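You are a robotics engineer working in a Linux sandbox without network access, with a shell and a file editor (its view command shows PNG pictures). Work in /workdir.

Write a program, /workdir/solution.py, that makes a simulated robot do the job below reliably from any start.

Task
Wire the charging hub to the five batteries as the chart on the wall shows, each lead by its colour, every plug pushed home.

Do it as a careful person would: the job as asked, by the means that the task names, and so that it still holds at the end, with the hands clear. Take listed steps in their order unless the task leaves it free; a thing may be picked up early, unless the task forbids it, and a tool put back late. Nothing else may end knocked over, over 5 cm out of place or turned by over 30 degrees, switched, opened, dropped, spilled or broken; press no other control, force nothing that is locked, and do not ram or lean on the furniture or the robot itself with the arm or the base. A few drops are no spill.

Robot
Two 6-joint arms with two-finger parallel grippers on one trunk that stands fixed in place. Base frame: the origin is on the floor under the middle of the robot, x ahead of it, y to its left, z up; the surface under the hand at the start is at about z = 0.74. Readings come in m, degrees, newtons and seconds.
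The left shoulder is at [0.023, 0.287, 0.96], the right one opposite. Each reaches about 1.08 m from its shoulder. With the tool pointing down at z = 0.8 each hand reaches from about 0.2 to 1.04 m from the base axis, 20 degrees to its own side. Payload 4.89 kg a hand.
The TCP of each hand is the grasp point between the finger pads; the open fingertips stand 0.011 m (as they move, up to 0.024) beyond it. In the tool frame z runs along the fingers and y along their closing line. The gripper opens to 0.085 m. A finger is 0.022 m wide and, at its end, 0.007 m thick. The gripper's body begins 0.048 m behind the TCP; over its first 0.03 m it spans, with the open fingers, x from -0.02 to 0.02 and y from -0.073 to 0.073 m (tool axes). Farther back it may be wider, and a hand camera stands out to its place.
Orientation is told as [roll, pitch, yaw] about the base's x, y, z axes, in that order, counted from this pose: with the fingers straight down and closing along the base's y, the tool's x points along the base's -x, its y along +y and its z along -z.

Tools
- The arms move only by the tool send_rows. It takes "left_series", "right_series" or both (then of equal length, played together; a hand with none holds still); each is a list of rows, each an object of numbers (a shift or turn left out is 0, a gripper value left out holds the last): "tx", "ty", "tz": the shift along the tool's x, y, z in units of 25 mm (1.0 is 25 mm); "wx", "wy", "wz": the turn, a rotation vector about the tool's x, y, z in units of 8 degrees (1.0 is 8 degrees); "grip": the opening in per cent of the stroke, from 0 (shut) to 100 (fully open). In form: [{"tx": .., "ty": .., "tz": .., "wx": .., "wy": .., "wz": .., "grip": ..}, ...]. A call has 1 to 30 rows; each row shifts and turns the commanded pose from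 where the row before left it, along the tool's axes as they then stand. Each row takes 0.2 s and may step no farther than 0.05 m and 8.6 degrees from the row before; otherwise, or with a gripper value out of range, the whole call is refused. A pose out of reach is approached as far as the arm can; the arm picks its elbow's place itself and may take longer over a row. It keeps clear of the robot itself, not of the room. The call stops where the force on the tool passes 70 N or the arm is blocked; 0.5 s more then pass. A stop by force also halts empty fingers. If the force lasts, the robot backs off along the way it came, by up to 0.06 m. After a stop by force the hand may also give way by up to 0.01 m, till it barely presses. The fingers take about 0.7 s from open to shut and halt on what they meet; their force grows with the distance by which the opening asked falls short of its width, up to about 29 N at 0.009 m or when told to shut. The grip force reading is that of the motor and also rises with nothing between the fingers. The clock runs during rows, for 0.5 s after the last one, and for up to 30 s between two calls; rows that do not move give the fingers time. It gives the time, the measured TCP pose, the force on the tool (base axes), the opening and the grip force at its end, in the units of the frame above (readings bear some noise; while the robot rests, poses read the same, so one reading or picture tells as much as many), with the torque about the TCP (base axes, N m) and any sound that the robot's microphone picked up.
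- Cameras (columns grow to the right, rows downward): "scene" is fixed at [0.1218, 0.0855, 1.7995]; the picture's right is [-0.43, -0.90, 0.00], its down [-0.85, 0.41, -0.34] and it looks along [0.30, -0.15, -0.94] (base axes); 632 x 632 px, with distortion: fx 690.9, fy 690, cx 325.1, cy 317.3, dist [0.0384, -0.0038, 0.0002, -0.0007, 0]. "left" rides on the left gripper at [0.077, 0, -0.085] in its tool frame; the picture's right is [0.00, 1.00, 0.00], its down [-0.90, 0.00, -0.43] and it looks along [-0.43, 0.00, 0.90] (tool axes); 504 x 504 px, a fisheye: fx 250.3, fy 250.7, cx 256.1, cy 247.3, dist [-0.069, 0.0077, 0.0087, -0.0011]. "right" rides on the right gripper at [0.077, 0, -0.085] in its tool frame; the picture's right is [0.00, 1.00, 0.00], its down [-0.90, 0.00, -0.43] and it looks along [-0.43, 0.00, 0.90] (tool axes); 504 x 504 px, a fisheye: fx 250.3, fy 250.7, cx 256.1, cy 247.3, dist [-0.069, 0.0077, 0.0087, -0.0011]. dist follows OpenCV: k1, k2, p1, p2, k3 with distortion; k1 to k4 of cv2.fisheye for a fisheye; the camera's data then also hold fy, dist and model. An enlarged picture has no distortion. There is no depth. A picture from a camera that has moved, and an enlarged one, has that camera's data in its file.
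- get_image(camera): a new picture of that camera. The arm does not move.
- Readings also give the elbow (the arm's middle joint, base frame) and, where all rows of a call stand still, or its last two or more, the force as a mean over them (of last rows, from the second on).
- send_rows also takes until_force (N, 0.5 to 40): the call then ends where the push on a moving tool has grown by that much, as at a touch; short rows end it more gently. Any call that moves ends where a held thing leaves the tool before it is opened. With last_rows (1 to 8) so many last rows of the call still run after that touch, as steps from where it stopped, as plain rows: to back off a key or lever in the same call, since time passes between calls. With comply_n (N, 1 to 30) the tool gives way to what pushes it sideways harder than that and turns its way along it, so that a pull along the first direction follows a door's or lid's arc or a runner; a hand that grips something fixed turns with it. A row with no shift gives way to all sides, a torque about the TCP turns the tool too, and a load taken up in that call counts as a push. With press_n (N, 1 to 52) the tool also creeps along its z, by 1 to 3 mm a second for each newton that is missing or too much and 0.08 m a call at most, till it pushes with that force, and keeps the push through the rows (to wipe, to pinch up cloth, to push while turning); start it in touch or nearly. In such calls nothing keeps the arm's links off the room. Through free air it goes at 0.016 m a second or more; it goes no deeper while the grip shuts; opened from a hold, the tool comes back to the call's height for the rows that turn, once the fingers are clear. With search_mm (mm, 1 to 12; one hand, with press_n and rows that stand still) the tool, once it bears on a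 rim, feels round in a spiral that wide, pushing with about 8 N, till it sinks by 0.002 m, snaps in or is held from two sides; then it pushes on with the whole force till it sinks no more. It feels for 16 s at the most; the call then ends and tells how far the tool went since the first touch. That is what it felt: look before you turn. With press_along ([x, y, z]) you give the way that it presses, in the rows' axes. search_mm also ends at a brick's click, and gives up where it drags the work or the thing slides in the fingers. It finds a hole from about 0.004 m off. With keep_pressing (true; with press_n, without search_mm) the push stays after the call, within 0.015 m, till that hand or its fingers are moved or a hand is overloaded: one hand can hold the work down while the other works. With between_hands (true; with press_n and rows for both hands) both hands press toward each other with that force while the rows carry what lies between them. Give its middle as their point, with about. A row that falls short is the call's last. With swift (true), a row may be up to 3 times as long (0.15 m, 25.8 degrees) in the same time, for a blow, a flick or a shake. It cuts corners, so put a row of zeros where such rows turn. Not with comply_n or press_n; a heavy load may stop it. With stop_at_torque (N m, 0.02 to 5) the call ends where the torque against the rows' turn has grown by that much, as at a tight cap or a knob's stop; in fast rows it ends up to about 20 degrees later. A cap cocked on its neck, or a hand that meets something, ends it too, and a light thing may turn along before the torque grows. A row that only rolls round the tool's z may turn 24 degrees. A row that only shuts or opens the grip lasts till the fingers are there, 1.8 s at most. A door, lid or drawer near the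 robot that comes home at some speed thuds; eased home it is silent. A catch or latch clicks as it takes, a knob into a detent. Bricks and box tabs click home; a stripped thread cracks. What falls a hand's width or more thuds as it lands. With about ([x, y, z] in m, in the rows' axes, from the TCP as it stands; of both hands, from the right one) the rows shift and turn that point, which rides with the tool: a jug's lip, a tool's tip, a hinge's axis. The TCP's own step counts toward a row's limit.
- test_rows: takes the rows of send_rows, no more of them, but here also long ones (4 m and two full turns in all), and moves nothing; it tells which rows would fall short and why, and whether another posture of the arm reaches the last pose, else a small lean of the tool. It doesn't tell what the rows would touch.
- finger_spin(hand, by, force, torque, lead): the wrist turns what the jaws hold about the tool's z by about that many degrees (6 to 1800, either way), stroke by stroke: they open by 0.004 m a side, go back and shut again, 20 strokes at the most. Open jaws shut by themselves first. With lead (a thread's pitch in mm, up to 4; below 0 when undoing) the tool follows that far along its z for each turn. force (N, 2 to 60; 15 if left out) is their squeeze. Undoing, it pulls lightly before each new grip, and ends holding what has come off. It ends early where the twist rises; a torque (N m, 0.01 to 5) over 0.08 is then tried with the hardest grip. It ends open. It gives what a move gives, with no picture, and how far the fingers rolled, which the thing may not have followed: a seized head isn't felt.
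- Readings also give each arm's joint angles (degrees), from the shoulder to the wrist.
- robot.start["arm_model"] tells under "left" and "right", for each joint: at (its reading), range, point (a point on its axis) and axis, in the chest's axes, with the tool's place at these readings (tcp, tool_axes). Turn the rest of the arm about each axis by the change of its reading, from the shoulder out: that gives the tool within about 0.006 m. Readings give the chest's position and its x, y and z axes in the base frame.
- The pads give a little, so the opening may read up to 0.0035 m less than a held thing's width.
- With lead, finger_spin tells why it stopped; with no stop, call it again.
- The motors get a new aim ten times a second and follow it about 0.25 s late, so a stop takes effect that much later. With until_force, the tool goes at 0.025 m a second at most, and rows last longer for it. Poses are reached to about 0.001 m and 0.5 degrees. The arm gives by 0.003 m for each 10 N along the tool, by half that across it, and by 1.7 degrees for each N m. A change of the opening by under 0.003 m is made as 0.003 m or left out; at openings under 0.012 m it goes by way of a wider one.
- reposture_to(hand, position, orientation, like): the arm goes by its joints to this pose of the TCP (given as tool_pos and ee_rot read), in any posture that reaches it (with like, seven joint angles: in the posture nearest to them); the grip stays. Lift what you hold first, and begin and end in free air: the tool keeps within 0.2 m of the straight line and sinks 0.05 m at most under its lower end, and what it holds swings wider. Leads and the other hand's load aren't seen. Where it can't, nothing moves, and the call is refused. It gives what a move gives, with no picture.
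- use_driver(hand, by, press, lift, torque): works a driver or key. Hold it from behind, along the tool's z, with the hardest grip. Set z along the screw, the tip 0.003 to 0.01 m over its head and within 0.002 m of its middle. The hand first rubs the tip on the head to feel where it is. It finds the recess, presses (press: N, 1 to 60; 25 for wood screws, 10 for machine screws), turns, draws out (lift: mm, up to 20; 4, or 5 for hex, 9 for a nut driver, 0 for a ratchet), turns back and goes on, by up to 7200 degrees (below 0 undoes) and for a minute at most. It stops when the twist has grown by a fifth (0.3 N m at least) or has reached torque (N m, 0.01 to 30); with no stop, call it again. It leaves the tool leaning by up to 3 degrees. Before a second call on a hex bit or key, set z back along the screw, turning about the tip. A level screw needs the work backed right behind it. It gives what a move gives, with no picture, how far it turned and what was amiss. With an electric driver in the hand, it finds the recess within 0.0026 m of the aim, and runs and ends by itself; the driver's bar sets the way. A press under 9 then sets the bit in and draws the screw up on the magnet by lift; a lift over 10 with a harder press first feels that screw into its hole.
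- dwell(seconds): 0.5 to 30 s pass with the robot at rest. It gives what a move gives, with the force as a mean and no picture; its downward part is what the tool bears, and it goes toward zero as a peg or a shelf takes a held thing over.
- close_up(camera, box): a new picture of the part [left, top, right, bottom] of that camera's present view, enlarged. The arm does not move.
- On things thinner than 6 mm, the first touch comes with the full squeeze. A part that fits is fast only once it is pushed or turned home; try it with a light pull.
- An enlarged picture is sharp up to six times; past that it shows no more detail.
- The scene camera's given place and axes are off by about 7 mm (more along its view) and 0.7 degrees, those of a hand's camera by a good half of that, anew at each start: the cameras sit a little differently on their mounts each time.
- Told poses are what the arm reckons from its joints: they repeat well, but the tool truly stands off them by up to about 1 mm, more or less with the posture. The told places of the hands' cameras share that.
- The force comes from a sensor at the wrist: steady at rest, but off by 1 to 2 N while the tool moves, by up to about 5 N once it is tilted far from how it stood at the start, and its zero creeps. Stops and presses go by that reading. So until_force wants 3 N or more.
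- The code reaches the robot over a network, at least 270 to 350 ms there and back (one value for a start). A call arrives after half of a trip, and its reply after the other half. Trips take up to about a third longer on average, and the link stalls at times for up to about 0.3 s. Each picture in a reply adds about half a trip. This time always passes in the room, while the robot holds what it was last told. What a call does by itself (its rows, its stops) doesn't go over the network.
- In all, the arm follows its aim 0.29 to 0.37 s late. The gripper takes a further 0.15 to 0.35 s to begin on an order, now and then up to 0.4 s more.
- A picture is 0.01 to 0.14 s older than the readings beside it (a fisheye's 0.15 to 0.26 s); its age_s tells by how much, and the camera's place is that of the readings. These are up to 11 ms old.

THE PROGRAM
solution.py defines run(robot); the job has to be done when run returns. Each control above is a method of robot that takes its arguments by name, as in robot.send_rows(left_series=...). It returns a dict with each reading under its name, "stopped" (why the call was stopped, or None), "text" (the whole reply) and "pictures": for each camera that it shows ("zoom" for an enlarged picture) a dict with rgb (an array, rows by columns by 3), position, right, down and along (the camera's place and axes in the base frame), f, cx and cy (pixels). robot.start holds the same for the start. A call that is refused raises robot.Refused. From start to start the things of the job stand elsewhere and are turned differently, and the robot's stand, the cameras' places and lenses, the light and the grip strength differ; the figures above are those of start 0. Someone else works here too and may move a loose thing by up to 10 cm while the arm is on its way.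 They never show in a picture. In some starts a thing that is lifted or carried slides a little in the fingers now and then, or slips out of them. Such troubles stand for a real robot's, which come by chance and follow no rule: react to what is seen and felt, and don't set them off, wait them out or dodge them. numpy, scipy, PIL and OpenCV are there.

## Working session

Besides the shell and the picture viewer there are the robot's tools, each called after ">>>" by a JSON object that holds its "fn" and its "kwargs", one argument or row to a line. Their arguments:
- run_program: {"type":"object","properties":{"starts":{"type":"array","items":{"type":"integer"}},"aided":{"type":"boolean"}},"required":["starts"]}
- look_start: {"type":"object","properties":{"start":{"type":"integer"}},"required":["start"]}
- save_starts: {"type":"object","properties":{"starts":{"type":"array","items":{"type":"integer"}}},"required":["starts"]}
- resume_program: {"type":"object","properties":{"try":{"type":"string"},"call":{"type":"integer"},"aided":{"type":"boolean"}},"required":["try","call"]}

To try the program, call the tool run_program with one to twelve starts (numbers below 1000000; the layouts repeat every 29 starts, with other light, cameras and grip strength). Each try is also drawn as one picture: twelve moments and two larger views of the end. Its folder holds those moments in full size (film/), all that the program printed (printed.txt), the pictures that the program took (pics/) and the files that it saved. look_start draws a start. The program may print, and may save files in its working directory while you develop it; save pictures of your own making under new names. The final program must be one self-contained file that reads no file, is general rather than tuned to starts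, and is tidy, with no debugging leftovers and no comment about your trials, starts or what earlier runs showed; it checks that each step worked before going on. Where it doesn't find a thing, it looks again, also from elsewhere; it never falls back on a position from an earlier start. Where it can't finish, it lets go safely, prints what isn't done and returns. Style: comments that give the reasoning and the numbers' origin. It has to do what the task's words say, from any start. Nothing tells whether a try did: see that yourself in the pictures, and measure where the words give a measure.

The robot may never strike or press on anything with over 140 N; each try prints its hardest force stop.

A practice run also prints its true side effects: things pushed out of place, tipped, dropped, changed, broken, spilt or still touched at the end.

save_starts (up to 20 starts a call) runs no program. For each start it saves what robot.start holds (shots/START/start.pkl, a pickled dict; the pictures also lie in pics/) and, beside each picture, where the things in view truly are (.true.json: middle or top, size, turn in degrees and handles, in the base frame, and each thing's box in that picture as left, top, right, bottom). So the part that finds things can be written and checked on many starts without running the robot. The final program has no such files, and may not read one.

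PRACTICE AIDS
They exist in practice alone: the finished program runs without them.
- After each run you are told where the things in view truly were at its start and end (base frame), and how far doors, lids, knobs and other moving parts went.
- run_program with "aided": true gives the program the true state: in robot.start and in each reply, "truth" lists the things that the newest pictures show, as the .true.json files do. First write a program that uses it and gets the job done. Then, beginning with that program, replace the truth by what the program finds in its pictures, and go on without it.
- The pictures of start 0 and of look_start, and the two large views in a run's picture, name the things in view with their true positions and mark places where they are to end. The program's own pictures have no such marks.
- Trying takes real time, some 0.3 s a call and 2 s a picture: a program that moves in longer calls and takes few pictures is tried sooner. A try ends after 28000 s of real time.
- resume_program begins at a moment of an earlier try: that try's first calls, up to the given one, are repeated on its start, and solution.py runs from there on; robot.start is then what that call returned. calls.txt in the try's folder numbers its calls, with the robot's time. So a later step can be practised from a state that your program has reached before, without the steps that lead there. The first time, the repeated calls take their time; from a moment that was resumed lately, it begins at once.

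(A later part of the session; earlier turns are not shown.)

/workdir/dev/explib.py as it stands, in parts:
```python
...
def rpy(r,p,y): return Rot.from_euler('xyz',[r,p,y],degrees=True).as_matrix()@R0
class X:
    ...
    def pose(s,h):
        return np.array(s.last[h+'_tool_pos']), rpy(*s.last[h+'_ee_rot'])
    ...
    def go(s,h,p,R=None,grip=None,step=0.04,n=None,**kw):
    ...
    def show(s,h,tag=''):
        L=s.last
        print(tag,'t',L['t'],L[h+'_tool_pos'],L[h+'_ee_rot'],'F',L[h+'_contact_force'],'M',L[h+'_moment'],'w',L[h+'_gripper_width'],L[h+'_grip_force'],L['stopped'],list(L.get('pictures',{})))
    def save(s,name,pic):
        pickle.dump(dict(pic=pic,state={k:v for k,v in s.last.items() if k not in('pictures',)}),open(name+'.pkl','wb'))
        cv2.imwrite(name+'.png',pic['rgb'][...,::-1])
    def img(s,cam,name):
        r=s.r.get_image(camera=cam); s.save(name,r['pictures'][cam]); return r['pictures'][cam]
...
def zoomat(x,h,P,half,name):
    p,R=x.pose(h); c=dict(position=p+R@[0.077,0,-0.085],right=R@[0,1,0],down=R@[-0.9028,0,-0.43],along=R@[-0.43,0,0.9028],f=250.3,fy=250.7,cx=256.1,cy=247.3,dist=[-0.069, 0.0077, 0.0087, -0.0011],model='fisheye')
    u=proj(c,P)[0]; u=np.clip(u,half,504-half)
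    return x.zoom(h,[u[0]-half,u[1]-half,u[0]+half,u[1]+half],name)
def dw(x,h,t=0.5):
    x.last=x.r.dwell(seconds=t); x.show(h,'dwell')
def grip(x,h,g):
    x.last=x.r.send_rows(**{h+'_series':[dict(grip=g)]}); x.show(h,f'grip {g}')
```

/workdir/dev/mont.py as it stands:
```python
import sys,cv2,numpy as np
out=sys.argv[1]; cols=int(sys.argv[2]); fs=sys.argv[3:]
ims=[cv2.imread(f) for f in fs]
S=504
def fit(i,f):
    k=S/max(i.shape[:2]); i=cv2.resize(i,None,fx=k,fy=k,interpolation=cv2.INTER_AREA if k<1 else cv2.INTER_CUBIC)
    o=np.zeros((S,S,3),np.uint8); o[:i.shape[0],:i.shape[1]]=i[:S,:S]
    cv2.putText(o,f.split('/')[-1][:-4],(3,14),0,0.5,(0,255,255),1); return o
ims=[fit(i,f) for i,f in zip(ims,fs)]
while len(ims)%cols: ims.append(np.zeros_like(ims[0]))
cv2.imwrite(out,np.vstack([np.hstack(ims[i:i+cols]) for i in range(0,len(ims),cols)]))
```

```bash
cd /workdir; head -76 runs/005_start0/printed.txt | cut -c1-230; cd runs/005_start0; python3 ../../dev/mont.py ../../v/a.png 4 pre.png gripped.png lifted.png standoff.png side1.png touch0.png touch3.png touch5.png touch7.png home.png after.png side4.png
```

```text
go [ 0.4  -0.4   0.95] real 1.6 t 2.1 [0.3994, -0.4002, 0.9502] [0.2, -0.1, 0.0] F [0.1, -0.2, 0.2] M [0.02, 0.02, 0.01] w 0.0853 0.0 None []
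go [0.4 0.2 0.9] real 1.8 t 4.4 [0.4002, 0.2001, 0.9] [-0.1, -0.1, 0.0] F [-0.6, 0.1, 0.0] M [-0.01, -0.09, 0.01] w 0.0853 0.1 None []
step [ 0.0566 -0.0595  0.2885] cum [ 0.0566 -0.0595  0.2885] err [-0.1566  0.0595 -0.1885]
step [ 0.0481 -0.2454  0.1657] cum [ 0.1047 -0.305   0.4542] err [-0.2047  0.405  -0.3542]
step [ 0.2225  0.1616 -0.1201] cum [ 0.3272 -0.1434  0.3342] err [ 0.3728  0.0434 -0.3342]
step [-0.269  -0.1325  0.0088] cum [ 0.0582 -0.2759  0.3429] err [ 0.6418  0.1759 -0.3429]
step [-0.527  -0.0496 -0.2824] cum [-0.4689 -0.3255  0.0605] err [0.3689 0.6255 0.0395]
step [-0.455  -0.3382 -0.1965] cum [-0.9239 -0.6637 -0.136 ] err [ 0.4239 -0.2363  0.236 ]
step [ 0.2189  0.5544 -0.0684] cum [-0.705  -0.1092 -0.2044] err [ 0.505   0.2092 -0.7956]
step [ 0.876  -0.4264  0.2253] cum [ 0.171  -0.5357  0.021 ] err [ 0.429   0.3357 -0.221 ]
step [ 0.7697  0.0801 -0.6334] cum [ 0.9407 -0.4556 -0.6124] err [-0.3407  0.1556 -0.4876]
step [-0.8758 -0.4349  0.2092] cum [ 0.0649 -0.8905 -0.4032] err [ 0.5351  0.5905 -0.6968]
step [-1.9355 -0.401  -0.3052] cum [-1.8706 -1.2915 -0.7084] err [ 0.2706  0.8915 -0.3916]
step [1.5865 0.6297 1.0424] cum [-0.2841 -0.6618  0.334 ] err [ 0.0841  0.6618 -0.334 ]
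step [-1.2708 -0.2519  1.5237] cum [-1.5549 -0.9137  1.8577] err [-0.3451  0.4137  0.0423]
step [ 3.0215 -2.5473  3.063 ] cum [ 1.4666 -3.4611  4.9207] err [ 0.1334  0.2611 -0.2207]
step [4.2631 2.4748 0.8377] cum [ 5.7297 -0.9863  5.7583] err [ 0.4703 -0.1137 -0.0583]
step [-0.6372  2.9597  3.9792] cum [5.0924 1.9734 9.7375] err [-0.0924  0.0266 -0.9375]
step [3.9877 2.9108 0.791 ] cum [ 9.0801  4.8842 10.5285] err [-0.3801  0.1158 -0.5285]
go [0.3464 0.1185 0.805 ] real 3.6 t 30.4 [0.3472, 0.119, 0.8043] [-0.2, 0.0, 95.9] F [0.0, -0.5, -0.2] M [0.07, 0.02, 0.01] w 0.0313 0.1 None []
dwell t 31.8 [0.3475, 0.1191, 0.8045] [-0.2, 0.1, 95.8] F [0.1, -0.6, -0.2] M [0.08, 0.03, 0.0] w 0.0313 0.0 None []
go [0.3464 0.1185 0.765 ] real 1.2 t 33.4 [0.3457, 0.1187, 0.7653] [0.3, -0.2, 96.3] F [0.2, -0.4, 0.1] M [0.05, 0.01, 0.01] w 0.0313 0.2 None []
grip 0 t 35.5 [0.3457, 0.1188, 0.7655] [0.2, -0.2, 96.3] F [-0.2, -0.4, -0.1] M [0.06, -0.02, 0.01] w 0.0167 28.9 None []
go [0.3464 0.1185 0.825 ] real 2.0 t 37.4 [0.3465, 0.1184, 0.8251] [0.1, -0.1, 95.8] F [-0.8, 0.1, -0.4] M [-0.03, -0.13, 0.0] w 0.0167 28.7 None []
go [0.4337 0.0576 0.817 ] real 9.2 t 41.5 [0.4338, 0.0576, 0.8177] [-0.2, 0.0, 0.2] F [-1.4, 0.3, -0.2] M [-0.05, -0.2, 0.02] w 0.0173 28.3 None []
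go [0.4557 0.0576 0.797 ] real 1.6 t 42.6 [0.4563, 0.0575, 0.7966] [0.2, -0.2, -0.2] F [-0.9, -0.2, -0.1] M [0.01, -0.13, 0.01] w 0.0173 29.0 None []
dwell t 44.0 [0.456, 0.0574, 0.7967] [0.2, -0.2, -0.2] F [-0.6, -0.3, 0.1] M [0.03, -0.08, 0.01] w 0.0173 29.4 None []
go [ 0.42 -0.2   0.85] real 3.3 t 48.5 [0.4195, -0.1998, 0.8488] [0.0, -0.1, 90.1] F [-0.3, 0.4, -0.3] M [-0.05, -0.07, 0.0] w 0.0853 0.0 None []
go [ 0.44 -0.12  0.81] real 2.4 t 50.9 [0.4358, -0.126, 0.8138] [-0.5, -37.1, 89.3] F [-2.0, -0.3, -1.6] M [0.09, 0.02, -0.07] w 0.0848 0.1 stopped in row 6 (right hand): the force on the tool passed its limit at 70 N (the reading
dwell t 52.2 [0.4357, -0.126, 0.8138] [-0.4, -37.1, 89.3] F [-2.5, -0.9, -1.4] M [0.11, -0.01, -0.11] w 0.0848 0.0 None []
go [0.4577 0.0606 0.797 ] real 1.7 t 54.3 [0.4576, 0.0608, 0.7966] [0.2, -0.2, -0.2] F [-0.9, 0.0, 0.3] M [-0.03, -0.14, 0.02] w 0.0173 29.0 None []
go [0.4737 0.0606 0.797 ] real 5.5 t 57.4 [0.4647, 0.0611, 0.7968] [-0.2, 0.0, 0.3] F [-0.9, -0.3, -0.2] M [0.02, -0.05, 0.01] w 0.0173 28.6 stopped in row 11 (left hand): the force on the tool changed by as much as was asked; the
dwell t 58.7 [0.4646, 0.061, 0.7968] [-0.2, 0.0, 0.3] F [-0.8, -0.3, -0.1] M [0.02, -0.06, 0.01] w 0.0173 28.4 None []
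OFFSET 3 0 at [ 0.9  3.4 -0.2] t: 58.7
go [0.4526 0.061  0.7968] real 1.7 t 60.3 [0.4528, 0.0609, 0.7967] [-0.2, 0.0, -0.2] F [0.1, -0.2, -0.2] M [0.02, 0.01, 0.0] w 0.0167 28.7 None []
go [0.4577 0.0596 0.797 ] real 1.4 t 61.5 [0.4575, 0.0597, 0.7977] [0.2, -0.2, -0.2] F [-0.8, -0.4, 0.1] M [0.05, -0.11, 0.01] w 0.0167 28.5 None []
go [0.4737 0.0596 0.797 ] real 4.8 t 64.4 [0.4645, 0.0597, 0.7974] [0.2, 0.1, -0.1] F [-0.7, -0.3, -0.5] M [0.03, -0.06, 0.0] w 0.0167 29.1 stopped in row 11 (left hand): the force on the tool changed by as much as was asked; the 
dwell t 65.7 [0.4645, 0.0596, 0.7974] [0.2, 0.0, -0.1] F [-0.3, -0.5, -0.3] M [0.05, -0.05, 0.0] w 0.0167 28.9 None []
OFFSET 2 0 at [0.8 2.  0.4] t: 65.7
go [0.4525 0.0596 0.7974] real 2.0 t 67.4 [0.4529, 0.0595, 0.7974] [0.2, 0.0, -0.1] F [0.2, -0.4, 0.5] M [0.07, 0.02, 0.01] w 0.0167 28.4 None []
go [0.4577 0.0586 0.797 ] real 1.5 t 68.5 [0.4573, 0.0585, 0.7973] [-0.2, 0.3, 0.4] F [-0.2, -0.3, 0.3] M [0.03, -0.04, 0.01] w 0.0167 29.0 None []
go [0.4737 0.0586 0.797 ] real 4.3 t 71.5 [0.4648, 0.0588, 0.7969] [-0.2, 0.4, 0.3] F [-1.3, 0.1, 0.0] M [-0.04, -0.08, 0.01] w 0.0167 28.3 stopped in row 11 (left hand): the force on the tool changed by as much as was asked; the 
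dwell t 72.9 [0.4648, 0.0588, 0.7969] [-0.2, 0.4, 0.3] F [-0.4, -0.1, -0.2] M [0.0, -0.06, 0.0] w 0.0167 28.6 None []
OFFSET 1 0 at [ 1.1  1.2 -0.1] t: 72.9
go [0.4528 0.0588 0.7969] real 2.0 t 74.5 [0.4527, 0.0598, 0.7966] [0.0, -0.3, -0.2] F [-0.6, -0.2, -0.5] M [0.04, -0.1, 0.0] w 0.0167 28.4 None []
go [0.4577 0.0576 0.8   ] real 1.6 t 75.6 [0.4576, 0.057, 0.7999] [0.0, -0.3, -0.2] F [-0.6, -0.3, 0.4] M [0.02, -0.08, 0.01] w 0.0167 28.3 None []
go [0.4737 0.0576 0.8   ] real 4.9 t 78.7 [0.4647, 0.0561, 0.7999] [0.0, 0.0, -0.1] F [-0.4, -0.5, -0.2] M [0.03, -0.01, 0.01] w 0.0167 29.3 stopped in row 11 (left hand): the force on the tool changed by as much as was asked; the
dwell t 80.0 [0.4647, 0.0562, 0.7999] [0.0, -0.1, -0.1] F [-0.1, -0.4, -0.4] M [0.03, -0.02, 0.01] w 0.0167 28.9 None []
OFFSET 0 3 at [ 1.  -1.4  2.9] t: 80.0
go [0.4527 0.0562 0.7999] real 2.1 t 81.7 [0.4525, 0.0564, 0.8] [0.2, 0.2, 0.3] F [-0.5, -0.5, -0.4] M [0.06, -0.08, 0.02] w 0.0167 28.6 None []
go [0.4577 0.0576 0.799 ] real 1.8 t 82.8 [0.4575, 0.0579, 0.7995] [0.0, -0.2, -0.1] F [-0.6, -0.7, -0.3] M [0.08, -0.1, 0.0] w 0.0167 28.6 None []
go [0.4737 0.0576 0.799 ] real 5.0 t 85.9 [0.4653, 0.0576, 0.798] [0.0, 0.2, -0.2] F [-0.5, -0.7, -2.2] M [0.06, 0.02, 0.0] w 0.0167 28.8 stopped in row 11 (left hand): the force on the tool changed by as much as was asked; the co
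dwell t 87.2 [0.4652, 0.0576, 0.7981] [0.0, 0.3, -0.2] F [-0.9, -0.4, -2.7] M [0.05, 0.04, 0.0] w 0.0167 29.1 None []
OFFSET 0 2 at [1.5 0.  1.1] t: 87.2
go [0.4532 0.0576 0.7981] real 1.7 t 88.8 [0.4531, 0.058, 0.7995] [-0.3, -0.3, 0.3] F [-0.1, -0.2, 0.7] M [0.02, -0.01, 0.01] w 0.0167 28.2 None []
go [0.4577 0.0576 0.795 ] real 1.9 t 89.9 [0.458, 0.0578, 0.7949] [0.4, 0.0, -0.2] F [-0.8, 0.2, 0.1] M [-0.04, -0.12, 0.01] w 0.0167 29.1 None []
go [0.4737 0.0576 0.795 ] real 4.7 t 92.8 [0.4649, 0.0576, 0.7949] [0.4, 0.1, -0.2] F [-0.9, 0.1, -0.9] M [-0.04, -0.04, -0.01] w 0.0167 28.9 stopped in row 10 (left hand): the force on the tool changed by as much as was asked; th
dwell t 94.1 [0.4648, 0.0575, 0.7949] [0.1, 0.2, -0.2] F [-1.1, -0.2, -0.5] M [0.01, -0.16, 0.0] w 0.0167 28.5 None []
OFFSET 0 -2 at [ 1.1 -0.1 -2.1] t: 94.1
go [0.4528 0.0575 0.7949] real 1.6 t 95.7 [0.4526, 0.0574, 0.7949] [-0.3, -0.2, 0.3] F [-0.3, -0.3, -0.1] M [0.03, -0.05, 0.01] w 0.0167 29.1 None []
go [0.4577 0.0576 0.796 ] real 1.8 t 96.8 [0.4576, 0.0577, 0.7955] [0.4, 0.0, -0.1] F [-0.6, -0.5, 0.2] M [0.07, -0.1, 0.0] w 0.0167 28.9 None []
go [0.4737 0.0576 0.796 ] real 5.4 t 99.8 [0.4648, 0.0578, 0.7952] [0.4, 0.0, -0.2] F [-1.0, -0.4, -0.6] M [0.03, -0.09, 0.01] w 0.0167 28.9 stopped in row 11 (left hand): the force on the tool changed by as much as was asked; the
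dwell t 101.2 [0.4647, 0.0577, 0.7952] [0.1, 0.2, -0.2] F [-0.3, -0.3, -0.1] M [0.02, -0.04, 0.01] w 0.0167 28.5 None []
OFFSET 0 -1 at [ 1.   0.1 -1.8] t: 101.2
go [0.4527 0.0577 0.7952] real 1.5 t 102.7 [0.453, 0.0582, 0.7961] [-0.3, -0.2, 0.4] F [0.3, -0.5, 0.1] M [0.07, 0.04, 0.01] w 0.0167 28.7 None []
go [0.4577 0.0576 0.797 ] real 1.5 t 103.9 [0.457, 0.0569, 0.7966] [0.4, 0.1, -0.1] F [-0.1, -0.2, 0.3] M [0.02, -0.02, 0.0] w 0.0167 28.1 None []
go [0.4737 0.0576 0.797 ] real 3.9 t 106.7 [0.4647, 0.0571, 0.7976] [0.4, 0.1, -0.1] F [-0.4, 0.4, 0.2] M [-0.05, -0.04, 0.0] w 0.0167 28.7 stopped in row 10 (left hand): the force on the tool changed by as much as was asked; the 
dwell t 108.0 [0.4645, 0.057, 0.7974] [0.0, -0.1, -0.1] F [-1.3, 0.8, 2.9] M [-0.02, -0.16, 0.01] w 0.0167 29.1 None []
OFFSET 0 0 at [ 0.8 -0.6  0.4] t: 108.0
push t 110.5 [0.4651, 0.0571, 0.7974] [0.0, -0.1, -0.1] F [-3.1, -0.4, 3.0] M [0.02, -0.12, 0.0] w 0.0167 28.6 None []
[]
push t 112.1 [0.4657, 0.0571, 0.7976] [0.0, 0.0, -0.1] F [-3.5, -0.4, 3.3] M [0.0, -0.13, -0.01] w 0.0167 28.1 None []
[]
push t 113.6 [0.4665, 0.0569, 0.7975] [0.0, 0.0, -0.1] F [-5.1, 0.4, 4.3] M [0.0, -0.11, 0.01] w 0.0167 28.9 None []
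[]
push t 115.2 [0.4668, 0.0568, 0.7976] [0.0, 0.1, -0.1] F [-6.4, 0.7, 4.8] M [-0.01, -0.09, 0.01] w 0.0167 29.2 None []
```

View /workdir/v/a.png

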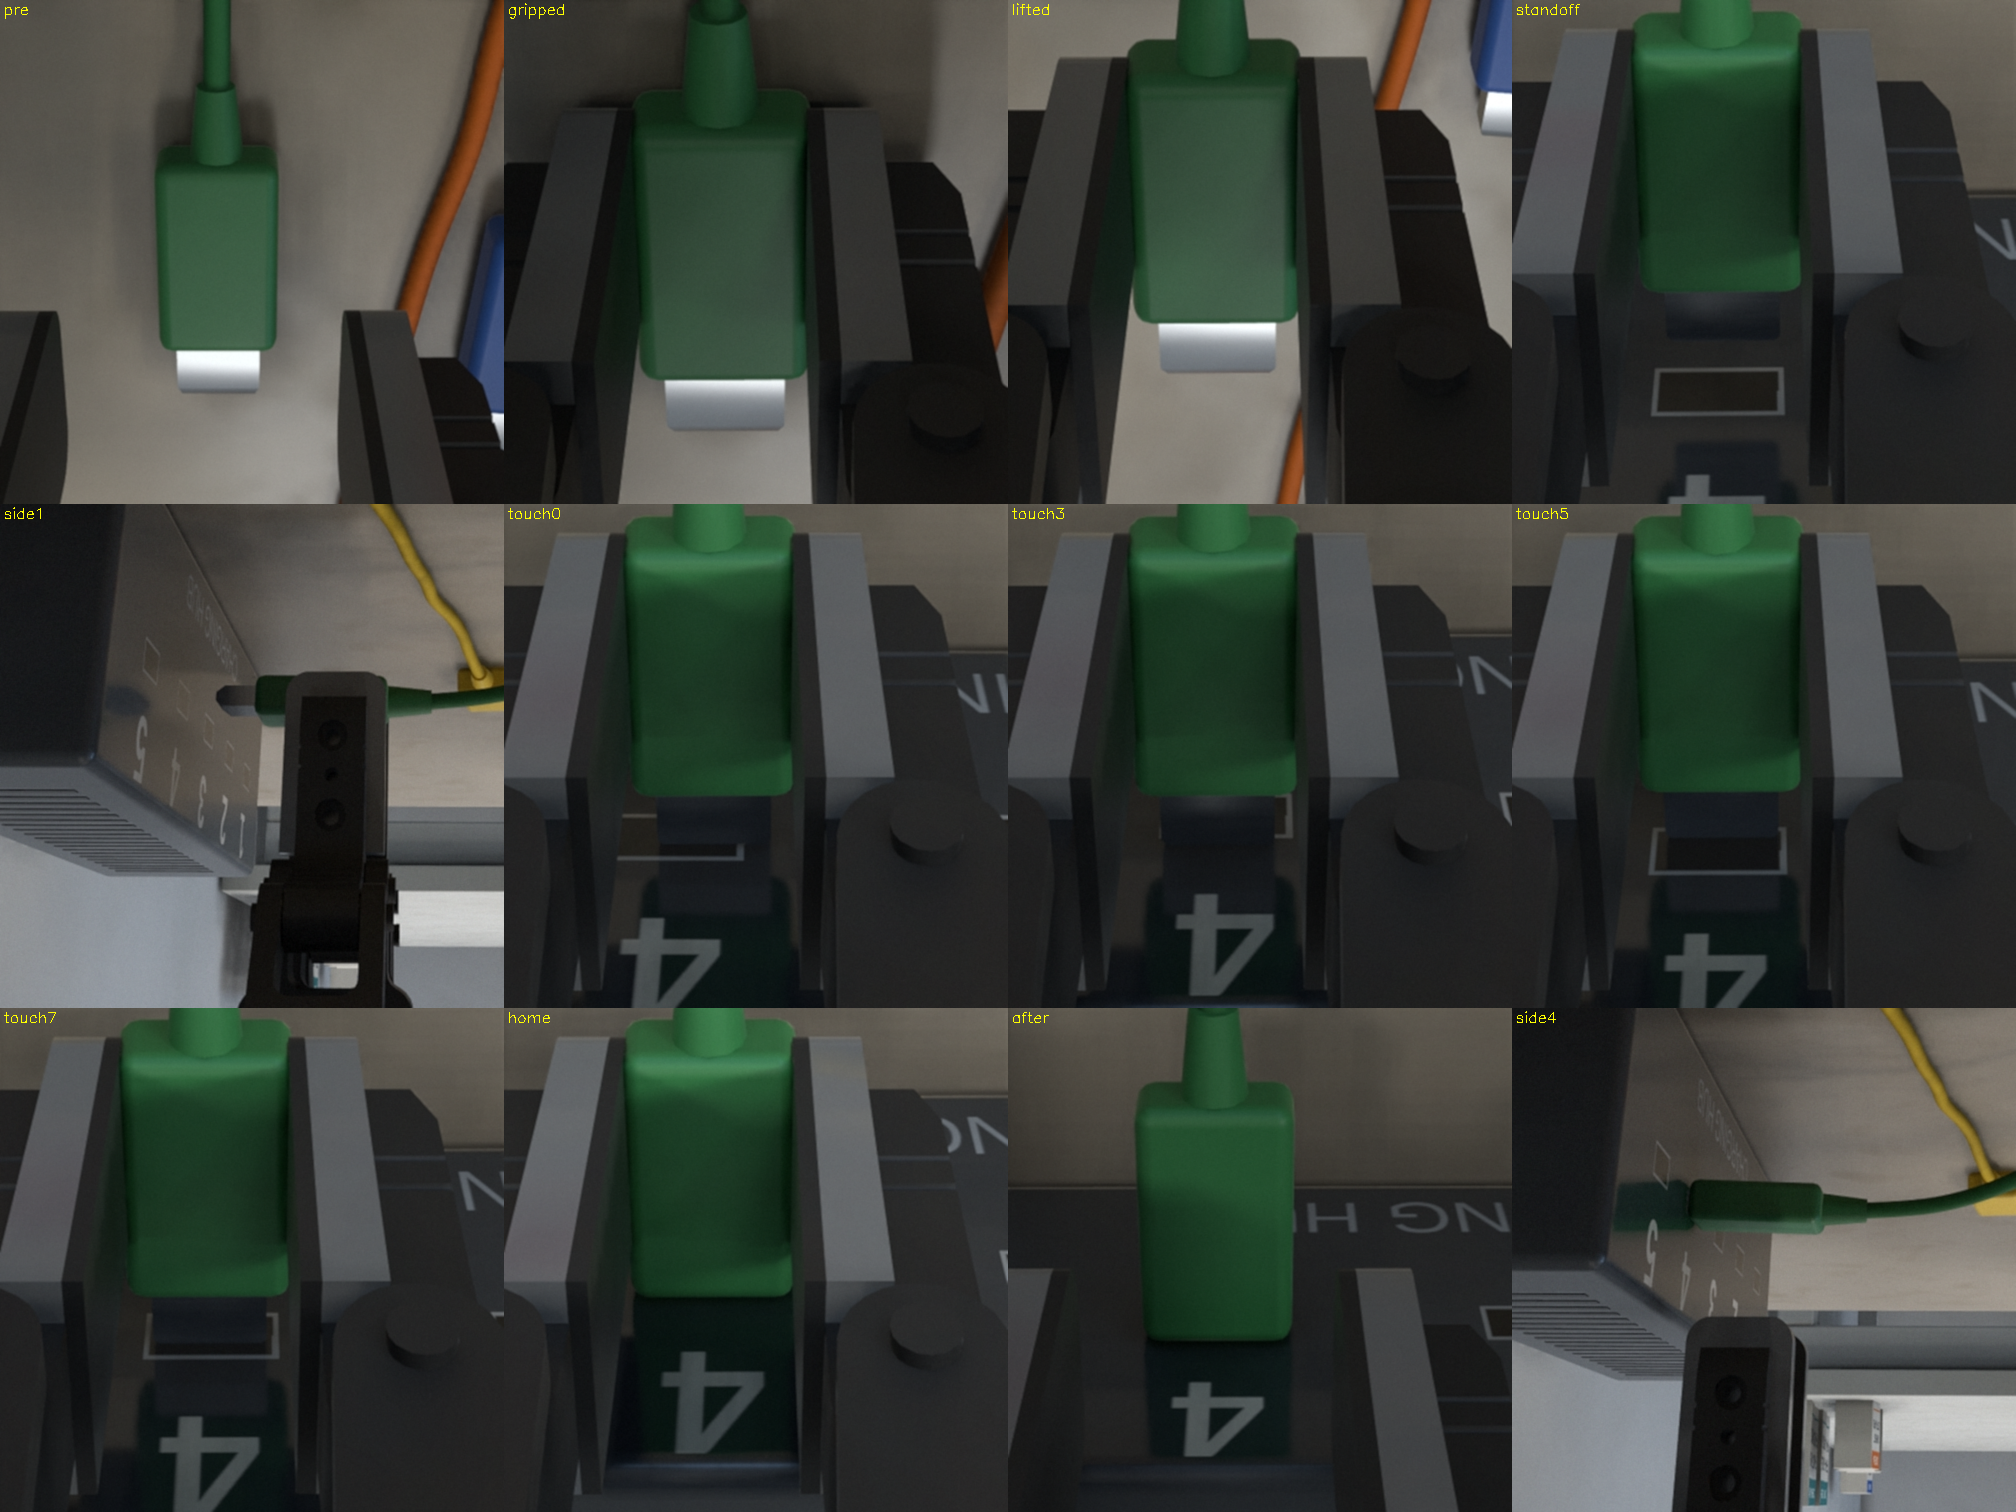

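View /workdir/runs/005_start0/film.png

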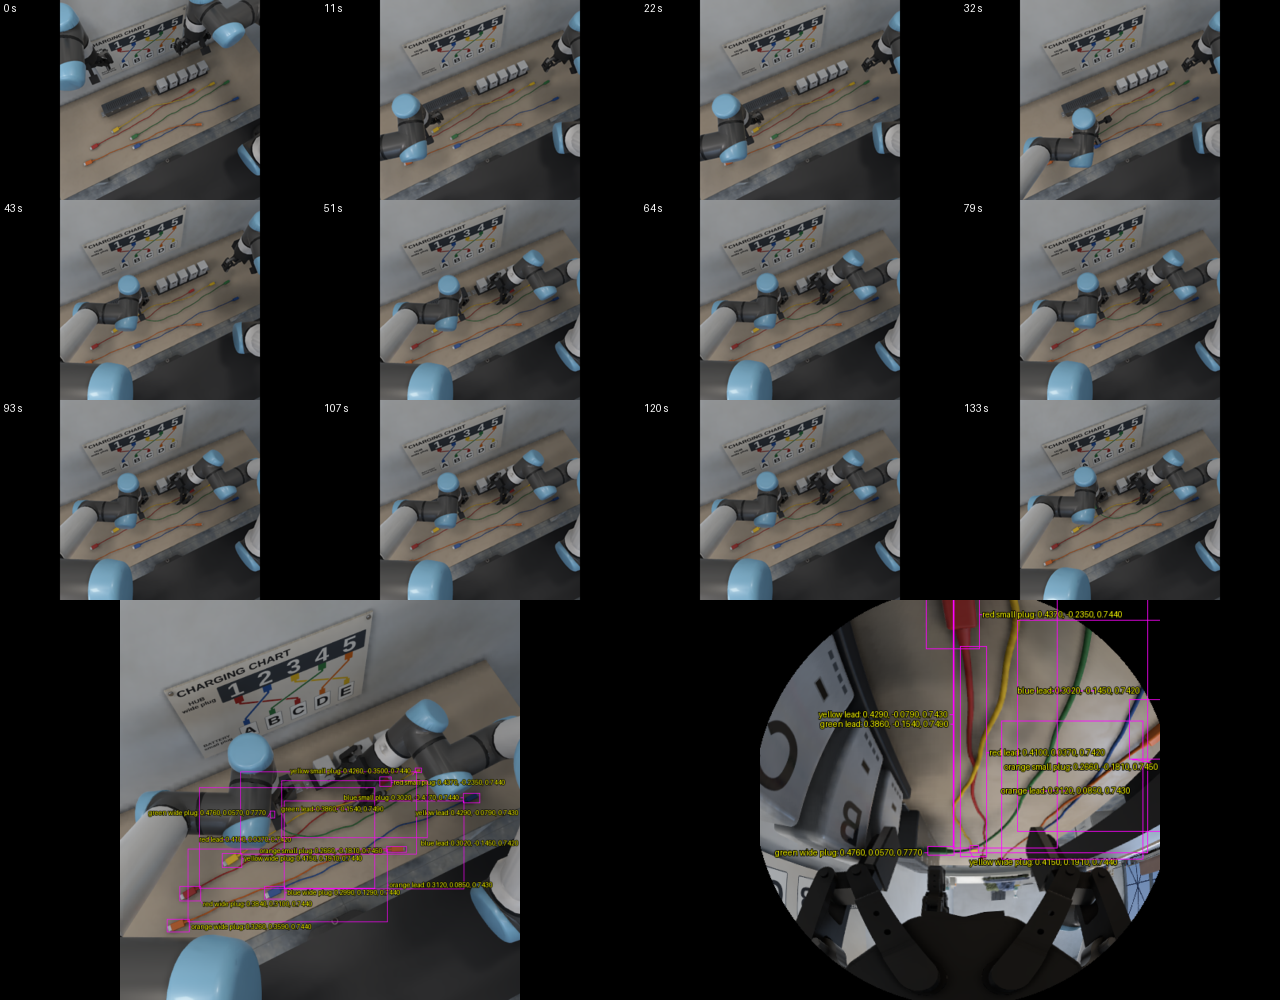

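```bash
cd /workdir; grep -a -o "stopped in row 6 (right.*" runs/005_start0/printed.txt | cut -c1-500; grep -a -o "stopped in row 11.*" runs/005_start0/printed.txt | head -1| cut -c1-500; python3 -c "
import cv2
print(cv2.imread('runs/005_start0/film/05_'+__import__('os').listdir('runs/005_start0/film')[0][3:]) is None)
import os; print(sorted(os.listdir('runs/005_start0/film')))"
```

```text
stopped in row 6 (right hand): the force on the tool passed its limit at 70 N (the readings are from after the stop); the commanded pose is now the measured one []
stopped in row 11 (left hand): the force on the tool changed by as much as was asked; the commanded pose now lies on the row's line, as far along as the tool got []
True
['00_0s.png', '01_11s.png', '02_22s.png', '03_32s.png', '04_43s.png', '05_51s.png', '06_64s.png', '07_79s.png', '08_93s.png', '09_107s.png', '10_120s.png', '11_133s.png'][ WARN:0@0.027] global loadsave.cpp:275 findDecoder imread_('runs/005_start0/film/05_64s.png'): can't open/read file: check file path/integrity
```

```bash
cd /workdir; cat > dev/e4.py <<'E'
def tr(x,name):
    return [ (t['centre'],t['yaw'],t['tilt']) for t in x.r.get_image(camera='scene')['truth'] if t['name']==name]
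def run(robot):
    x=X(robot)
    x.go('left',[0.40,0.40,0.95],rpy(0,0,0))
    h='right'
    x.go(h,[0.40,-0.235,0.90],rpy(0,0,0),grip=10)
    x.go(h,[0.435,-0.235,0.78],rpy(0,0,0))
    x.go(h,[0.435,-0.235,0.765],rpy(0,0,0),step=0.001,until_force=3)
    zoomat(x,h,[0.437,-0.235,0.744],50,'drag0')
    for i in range(2):
        x.last=robot.send_rows(right_series=[dict(tx=0.004/0.025)]*5,press_n=4); x.show(h,'drag')
        print(x.last['text'].split('\n')[-3:])
    zoomat(x,h,x.pose(h)[0]+[0,0,-0.025],50,'drag1')
    x.go(h,x.pose(h)[0]+[0,0,0.05],rpy(0,0,0))
    zoomat(x,h,[0.41,-0.235,0.744],90,'drag2')
    # green small plug
    a=np.radians(-84); u=np.array([np.cos(a),np.sin(a),0]); g=np.array([0.401,-0.422,0.765])-0.0035*u
    x.go(h,g+[0,0,0.09],rpy(0,0,-84),grip=31)
    x.go(h,g+[0,0,0.04],rpy(0,0,-84),grip=31); dw(x,h)
    zoomat(x,h,[0.401,-0.422,0.744],42,'pre')
    x.go(h,g,rpy(0,0,-84))
    grip(x,h,0); zoomat(x,h,[0.401,-0.422,0.744],42,'gripped')
    x.go(h,g+[0,0,0.06],rpy(0,0,-84))
    p,R=x.pose(h); zoomat(x,h,p+R@[-0.008,0,0.02],42,'lifted')
    port=np.array([0.492,-0.159,0.776]); t0=port+[-0.0265,0,0.0205]
    x.go(h,t0+[-0.05,0,0.02],rpy(0,0,0))
    x.go(h,t0+[-0.008,0,0.0],rpy(0,0,0)); dw(x,h)
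    p,R=x.pose(h); zoomat(x,h,p+R@[-0.012,0,0.02],42,'standoff')
    x.img('scene','scene1')
    x.go(h,t0+[-0.002,0.002,0.002],rpy(0,0,0)); dw(x,h)
    t=time.time()
    x.last=robot.send_rows(right_series=[dict(tx=0.)]*2,press_n=22,press_along=[-1,0,0],search_mm=4); x.show(h,'search'); print(x.last['text'],time.time()-t)
    p,R=x.pose(h); zoomat(x,h,p+R@[-0.012,0,0.02],42,'home')
    dw(x,h)
    grip(x,h,22)
    x.go(h,x.pose(h)[0]+[0,0,0.04],rpy(0,0,0))
    zoomat(x,h,port+[-0.01,0,0],42,'after')
    # the wide plug of the same lead
    x.go(h,[0.40,-0.40,0.95],rpy(0,0,0))
    h='left'
    x.go(h,[0.35,0.15,0.95],rpy(0,0,0))
    r=robot.get_image(camera='left'); x.save('over',r['pictures']['left'])
    T=[t for t in r['truth'] if t['name']=='green wide plug'][0]; print(T)
    ya=T['yaw']+90; a=np.radians(ya); u=np.array([np.cos(a),np.sin(a),0]); g=np.array(T['centre'][:2]+[0.765])-0.0035*u
    x.go(h,g+[0,0,0.04],rpy(0,0,ya),grip=36); x.go(h,g,rpy(0,0,ya)); grip(x,h,0); x.go(h,g+[0,0,0.06],rpy(0,0,ya))
    port=np.array([0.4917,0.057,0.7772]); t0=port+[-0.028,0,0.0205]
    x.go(h,t0+[-0.03,0,0.02],rpy(0,0,0))
    x.go(h,t0+[-0.003,-0.002,-0.002],rpy(0,0,0)); dw(x,h)
    t=time.time()
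    x.last=robot.send_rows(left_series=[dict(tx=0.)]*2,press_n=22,press_along=[-1,0,0],search_mm=4); x.show(h,'search'); print(x.last['text'],time.time()-t)
    p,R=x.pose(h); zoomat(x,h,p+R@[-0.012,0,0.02],42,'home2')
    grip(x,h,28)
    x.go(h,x.pose(h)[0]+[0,0,0.04],rpy(0,0,0))
    x.go(h,[0.36,0.1,0.95],rpy(0,0,0),grip=100); x.img('left','over2')
    x.go(h,[0.36,0.4,0.95],rpy(0,0,0))
    x.go('right',[0.42,-0.159,0.85],rpy(0,-15,0),grip=100); zoomat(x,'right',[0.492,-0.159,0.776],60,'lamps')
    x.go('right',[0.40,-0.45,0.95],rpy(0,0,0)); x.img('scene','scene2')
E
cat dev/explib.py dev/e4.py > solution.py
```

```text
(no output)
```

>>> {"fn": "run_program", "kwargs": {
  "starts": [0],
  "aided": true
}}

```text
start 0: the program ran to its end; ended at 95 s after 53 calls; force stops 0; side effects: none; picture: runs/006_start0/film.png
truly, at the start (base frame, m): red lead middle [0.41, 0.037, 0.742]; red wide plug middle [0.384, 0.31, 0.744], turned 6.0 degrees; red small plug middle [0.437, -0.235, 0.744], turned -174.0 degrees; blue lead middle [0.302, -0.145, 0.742]; blue wide plug middle [0.299, 0.129, 0.744], turned 0.0 degrees; blue small plug middle [0.302, -0.417, 0.744], turned -180.0 degrees; yellow lead middle [0.429, -0.079, 0.743]; yellow wide plug middle [0.415, 0.191, 0.744], turned 8.0 degrees; yellow small plug middle [0.426, -0.35, 0.744], turned -179.0 degrees; green lead middle [0.373, -0.151, 0.742]; green wide plug middle [0.346, 0.122, 0.744], turned 6.0 degrees; green small plug middle [0.401, -0.422, 0.744], turned -174.0 degrees; orange lead middle [0.312, 0.085, 0.743]; orange wide plug middle [0.326, 0.359, 0.744], turned -3.0 degrees; orange small plug middle [0.266, -0.181, 0.745], turned 157.0 degrees
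truly, at the end (base frame, m): red lead middle [0.41, 0.037, 0.742]; red wide plug middle [0.384, 0.31, 0.744], turned 6.0 degrees; red small plug middle [0.423, -0.236, 0.744], turned 177.0 degrees; blue lead middle [0.302, -0.145, 0.742]; blue wide plug middle [0.299, 0.129, 0.744], turned 0.0 degrees; blue small plug middle [0.302, -0.417, 0.744], turned 180.0 degrees; yellow lead middle [0.427, -0.08, 0.743]; yellow wide plug middle [0.416, 0.191, 0.744], turned 9.0 degrees; yellow small plug middle [0.425, -0.351, 0.744], turned -176.0 degrees; green lead middle [0.348, -0.084, 0.757]; green wide plug middle [0.476, 0.057, 0.777], turned -90.0 degrees; green small plug middle [0.473, -0.16, 0.776], turned -88.0 degrees; orange lead middle [0.306, 0.085, 0.743]; orange wide plug middle [0.326, 0.359, 0.744], turned -3.0 degrees; orange small plug middle [0.262, -0.184, 0.744], turned 169.0 degrees
6] [-0.1, -0.4, 0.0] F [-0.9, -0.3, -0.2] M [0.04, -0.14, -0.01] w 0.0173 29.0 None []
go [0.4607 0.055  0.7957] real 2.7 t 73.1 [0.461, 0.0553, 0.7957] [0.0, 0.0, 0.0] F [-0.5, 0.1, -0.2] M [-0.03, -0.06, 0.01] w 0.0173 28.6 None []
dwell t 74.4 [0.4609, 0.0551, 0.7959] [0.1, 0.2, 0.0] F [-0.6, 0.2, -0.2] M [-0.05, -0.09, 0.01] w 0.0173 28.7 None []
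search t 81.0 [0.4758, 0.0569, 0.7975] [0.3, 4.6, 0.2] F [-2.2, -0.6, 0.7] M [0.02, -0.03, -0.01] w 0.0167 28.7 stopped in row 2 (left hand): it sank and bears again, or is held from two sides; the commanded pose is now the measured one []
t: 81.0
left_tool_pos: [0.4758, 0.0569, 0.7975]
left_ee_rot: [0.3, 4.6, 0.2]
left_contact_force: [-2.2, -0.6, 0.7]
left_mean force: [-9.0, -0.06, 1.36]
left_moment: [0.02, -0.03, -0.01]
left_gripper_width: 0.0167
left_grip_force: 28.7
left_joint angles: [26.3, 26.8, 0.0, 111.6, 134.2, 88.3, 26.4]
left_elbow: [0.229, 0.3289, 1.3391]
right_tool_pos: [0.401, -0.4009, 0.9493]
right_ee_rot: [0.1, 0.1, 0.4]
right_contact_force: [-0.4, 0.1, -0.7]
right_mean force: [-0.25, 0.39, -0.55]
right_moment: [-0.03, -0.07, 0.01]
right_gripper_width: 0.0189
right_grip_force: 0.2
right_joint angles: [-20.0, -19.0, 0.0, 134.8, 115.6, 89.9, -20.4]
right_elbow: [-0.068, -0.366, 1.362]
left joints allow a turn about the tool's z of: [200.0, -140.0]
the left tool went since the first touch: [0.0106, 0.002, 0.0016]
chest position: [-0.0001, 0.0002, 0.9599]
chest axes: [[1.0, 0.0, 0.0], [0.0, 1.0, 0.0], [0.0, 0.0, 1.0]]
heard: snap
stopped in row 2 (left hand): it sank and bears again, or is held from two sides; the commanded pose is now the measured one 12.546587944030762
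grip 28 t 83.0 [0.4758, 0.0568, 0.7975] [0.3, 4.5, 0.2] F [-0.2, -0.3, 0.3] M [0.03, -0.03, 0.0] w 0.024 0.1 None []
go [0.4758 0.0568 0.8375] real 0.9 t 84.3 [0.4758, 0.0566, 0.8371] [-0.1, 0.1, 0.2] F [-0.5, -0.3, -0.1] M [0.05, -0.07, -0.01] w 0.024 0.2 None []
go [0.36 0.1  0.95] real 1.2 t 86.3 [0.3597, 0.1002, 0.9504] [0.2, -0.3, -0.3] F [-0.8, -0.2, 0.1] M [0.03, -0.11, 0.0] w 0.0853 0.2 None []
go [0.36 0.4  0.95] real 1.9 t 89.3 [0.3593, 0.4, 0.9498] [-0.3, 0.2, 0.1] F [-0.2, -0.2, -0.1] M [0.03, -0.04, 0.01] w 0.0853 0.1 None []
go [ 0.42  -0.159  0.85 ] real 2.1 t 91.8 [0.4194, -0.1592, 0.8493] [-0.2, -14.6, -0.1] F [-0.5, 0.4, 0.6] M [-0.08, -0.07, 0.02] w 0.0848 0.1 None []
go [ 0.4  -0.45  0.95] real 1.7 t 94.8 [0.4006, -0.4508, 0.9494] [0.6, -0.7, 0.3] F [-0.2, -0.1, -0.2] M [0.01, -0.01, -0.01] w 0.0848 0.1 None []
```

```bash
cd /workdir; grep -a -v -E "^(left_|right_|chest|t:)" runs/006_start0/printed.txt | head -36 | cut -c1-300; cd runs/006_start0; python3 ../../dev/mont.py ../../v/a.png 4 drag0.png drag1.png drag2.png lifted.png standoff.png home.png after.png over.png home2.png over2.png lamps.png scene2.png
```

```text
go [0.4  0.4  0.95] real 1.7 t 2.6 [0.3996, 0.4003, 0.9496] [-0.3, -0.1, 0.0] F [-0.9, 0.2, 0.0] M [-0.03, -0.15, 0.01] w 0.0853 0.1 None []
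go [ 0.4   -0.235  0.9  ] real 1.8 t 4.6 [0.3999, -0.2346, 0.9001] [0.0, 0.2, 0.0] F [0.3, 0.1, -0.2] M [-0.02, 0.04, 0.0] w 0.0097 0.1 None []
go [ 0.435 -0.235  0.78 ] real 1.4 t 6.3 [0.4349, -0.2349, 0.78] [0.2, 0.0, 0.0] F [-0.1, 0.7, -0.3] M [-0.1, -0.03, 0.02] w 0.0097 0.0 None []
go [ 0.435 -0.235  0.765] real 3.1 t 9.3 [0.4354, -0.2354, 0.7732] [0.2, -0.1, 0.0] F [0.2, 0.8, -0.1] M [-0.11, 0.03, 0.02] w 0.0092 0.0 stopped in row 11 (right hand): the force on the tool changed by as much as was asked; the commanded pose now lies on the row's line, as far along as the tool got
drag t 12.3 [0.416, -0.2355, 0.7731] [-0.2, -0.5, 0.0] F [2.0, 0.4, 4.7] M [-0.04, 0.02, 0.01] w 0.0092 0.3 None []
["right joints allow a turn about the tool's z of: [160.0, -180.0]", 'chest position: [-0.0001, 0.0002, 0.9599]', 'chest axes: [[1.0, 0.0, 0.0], [0.0, 1.0, 0.0], [0.0, 0.0, 1.0]]']
drag t 14.2 [0.3957, -0.2349, 0.7722] [-0.3, -0.3, 0.0] F [0.4, 0.8, -0.1] M [-0.11, 0.06, 0.01] w 0.0092 0.1 None []
["right joints allow a turn about the tool's z of: [160.0, -180.0]", 'chest position: [-0.0001, 0.0002, 0.9599]', 'chest axes: [[1.0, 0.0, 0.0], [0.0, 1.0, 0.0], [0.0, 0.0, 1.0]]']
go [ 0.3957 -0.2349  0.8222] real 1.6 t 16.0 [0.3952, -0.2353, 0.8222] [0.0, 0.2, 0.0] F [0.3, 0.3, -0.7] M [-0.03, 0.06, 0.0] w 0.0092 0.0 None []
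go [ 0.4006 -0.4185  0.855 ] real 2.6 t 19.9 [0.4009, -0.4186, 0.854] [0.0, 0.3, -83.8] F [-0.2, 0.5, -0.9] M [-0.08, -0.03, 0.0] w 0.0265 0.1 None []
go [ 0.4006 -0.4185  0.805 ] real 1.7 t 21.2 [0.4, -0.4186, 0.8044] [-0.1, 0.2, -84.3] F [0.0, 0.5, 0.0] M [-0.08, -0.02, 0.01] w 0.0265 0.0 None []
dwell t 22.5 [0.4, -0.4186, 0.8046] [0.0, 0.2, -84.3] F [0.0, 0.4, -0.2] M [-0.06, -0.01, 0.01] w 0.0265 0.1 None []
go [ 0.4006 -0.4185  0.765 ] real 1.1 t 24.1 [0.4012, -0.419, 0.7652] [-0.3, -0.3, -83.8] F [0.3, 0.3, -0.2] M [-0.06, 0.03, 0.0] w 0.0265 0.1 None []
grip 0 t 25.7 [0.4013, -0.419, 0.7652] [-0.2, -0.3, -83.8] F [0.2, 0.8, -0.1] M [-0.13, 0.01, 0.01] w 0.0132 28.6 None []
go [ 0.4006 -0.4185  0.825 ] real 2.9 t 27.5 [0.3998, -0.4182, 0.8243] [0.4, 0.0, -84.2] F [0.3, 0.7, -0.8] M [-0.1, 0.05, 0.0] w 0.0132 29.3 None []
go [ 0.4155 -0.159   0.8165] real 9.5 t 31.4 [0.4154, -0.1588, 0.8162] [-0.2, 0.1, 0.1] F [0.3, -0.2, -0.1] M [0.01, 0.01, 0.0] w 0.0132 28.7 None []
go [ 0.4575 -0.159   0.7965] real 4.0 t 32.7 [0.4578, -0.1589, 0.7969] [0.2, -0.1, 0.0] F [0.0, 0.7, -0.1] M [-0.12, -0.03, 0.01] w 0.0132 29.0 None []
dwell t 34.1 [0.4576, -0.159, 0.7969] [0.2, -0.1, 0.0] F [0.0, 0.6, -0.1] M [-0.1, -0.02, 0.01] w 0.0132 28.7 None []
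go [ 0.4635 -0.157   0.7985] real 2.0 t 36.2 [0.4637, -0.1569, 0.7991] [-0.2, 0.1, 0.0] F [0.6, -0.4, 0.0] M [0.04, 0.07, 0.01] w 0.0132 28.8 None []
dwell t 37.5 [0.4635, -0.1568, 0.7991] [-0.2, 0.1, 0.0] F [0.5, -0.4, 0.2] M [0.05, 0.06, 0.01] w 0.0132 28.8 None []
search t 47.9 [0.4732, -0.159, 0.8003] [-0.7, 7.2, 0.3] F [-2.2, 0.1, 0.2] M [0.07, -0.18, 0.0] w 0.0127 28.4 stopped in row 2 (right hand): it sank and bears again, or is held from two sides; the commanded pose is now the measured one []
right joints allow a turn about the tool's z of: [160.0, -190.0]
the right tool went since the first touch: [0.0068, -0.0011, 0.0023]
stopped in row 2 (right hand): it sank and bears again, or is held from two sides; the commanded pose is now the measured one 15.221779346466064
dwell t 49.6 [0.4732, -0.1589, 0.8003] [-0.7, 7.2, 0.3] F [-1.0, 0.0, -0.7] M [0.01, -0.16, -0.01] w 0.0127 28.9 None []
grip 22 t 51.2 [0.4732, -0.1589, 0.8004] [-0.8, 7.2, 0.3] F [-0.6, -0.3, 0.1] M [0.04, -0.1, -0.01] w 0.0189 0.0 None []
go [ 0.4732 -0.1589  0.8404] real 0.9 t 52.5 [0.4735, -0.1583, 0.8401] [-0.2, 0.0, -0.2] F [0.2, 0.0, -0.7] M [-0.02, 0.03, 0.0] w 0.0189 0.1 None []
go [ 0.4  -0.4   0.95] real 1.5 t 55.4 [0.4012, -0.4008, 0.9495] [0.4, -0.1, 0.4] F [-0.2, 0.4, 0.0] M [-0.05, -0.02, 0.0] w 0.0189 0.1 None []
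go [0.35 0.15 0.95] real 2.0 t 57.7 [0.3495, 0.1496, 0.9498] [0.2, -0.1, 0.0] F [-0.1, 0.0, 0.3] M [-0.01, -0.01, 0.0] w 0.0853 0.1 None []
{'name': 'green wide plug', 'centre': [0.344, 0.148, 0.744], 'size': [0.017, 0.009, 0.049], 'yaw': 40.0, 'tilt': 90, 'foot_top_z': [0.74, 0.749]}
go [0.3462 0.1453 0.805 ] real 2.6 t 62.7 [0.3461, 0.1449, 0.806] [0.0, 0.3, 129.9] F [-0.4, 0.0, 0.7] M [0.0, -0.05, 0.0] w 0.0308 0.1 None []
go [0.3462 0.1453 0.765 ] real 1.7 t 64.1 [0.3454, 0.1451, 0.7649] [0.3, -0.2, 130.3] F [0.3, -1.0, 0.6] M [0.14, 0.03, 0.01] w 0.0308 0.1 None []
grip 0 t 65.8 [0.3455, 0.1451, 0.7652] [0.2, -0.2, 130.3] F [-0.1, -0.7, 0.8] M [0.12, 0.0, 0.0] w 0.0167 28.8 None []
go [0.3462 0.1453 0.825 ] real 2.1 t 67.3 [0.3472, 0.1458, 0.8251] [0.2, -0.1, 129.8] F [-0.1, -0.1, 0.0] M [0.02, -0.03, 0.01] w 0.0167 28.3 None []
go [0.4337 0.057  0.8177] real 11.9 t 71.9 [0.433, 0.0569, 0.8176] [-0.1, -0.4, 0.0] F [-0.9, -0.3, -0.2] M [0.04, -0.14, -0.01] w 0.0173 29.0 None []
go [0.4607 0.055  0.7957] real 2.7 t 73.1 [0.461, 0.0553, 0.7957] [0.0, 0.0, 0.0] F [-0.5, 0.1, -0.2] M [-0.03, -0.06, 0.01] w 0.0173 28.6 None []
```

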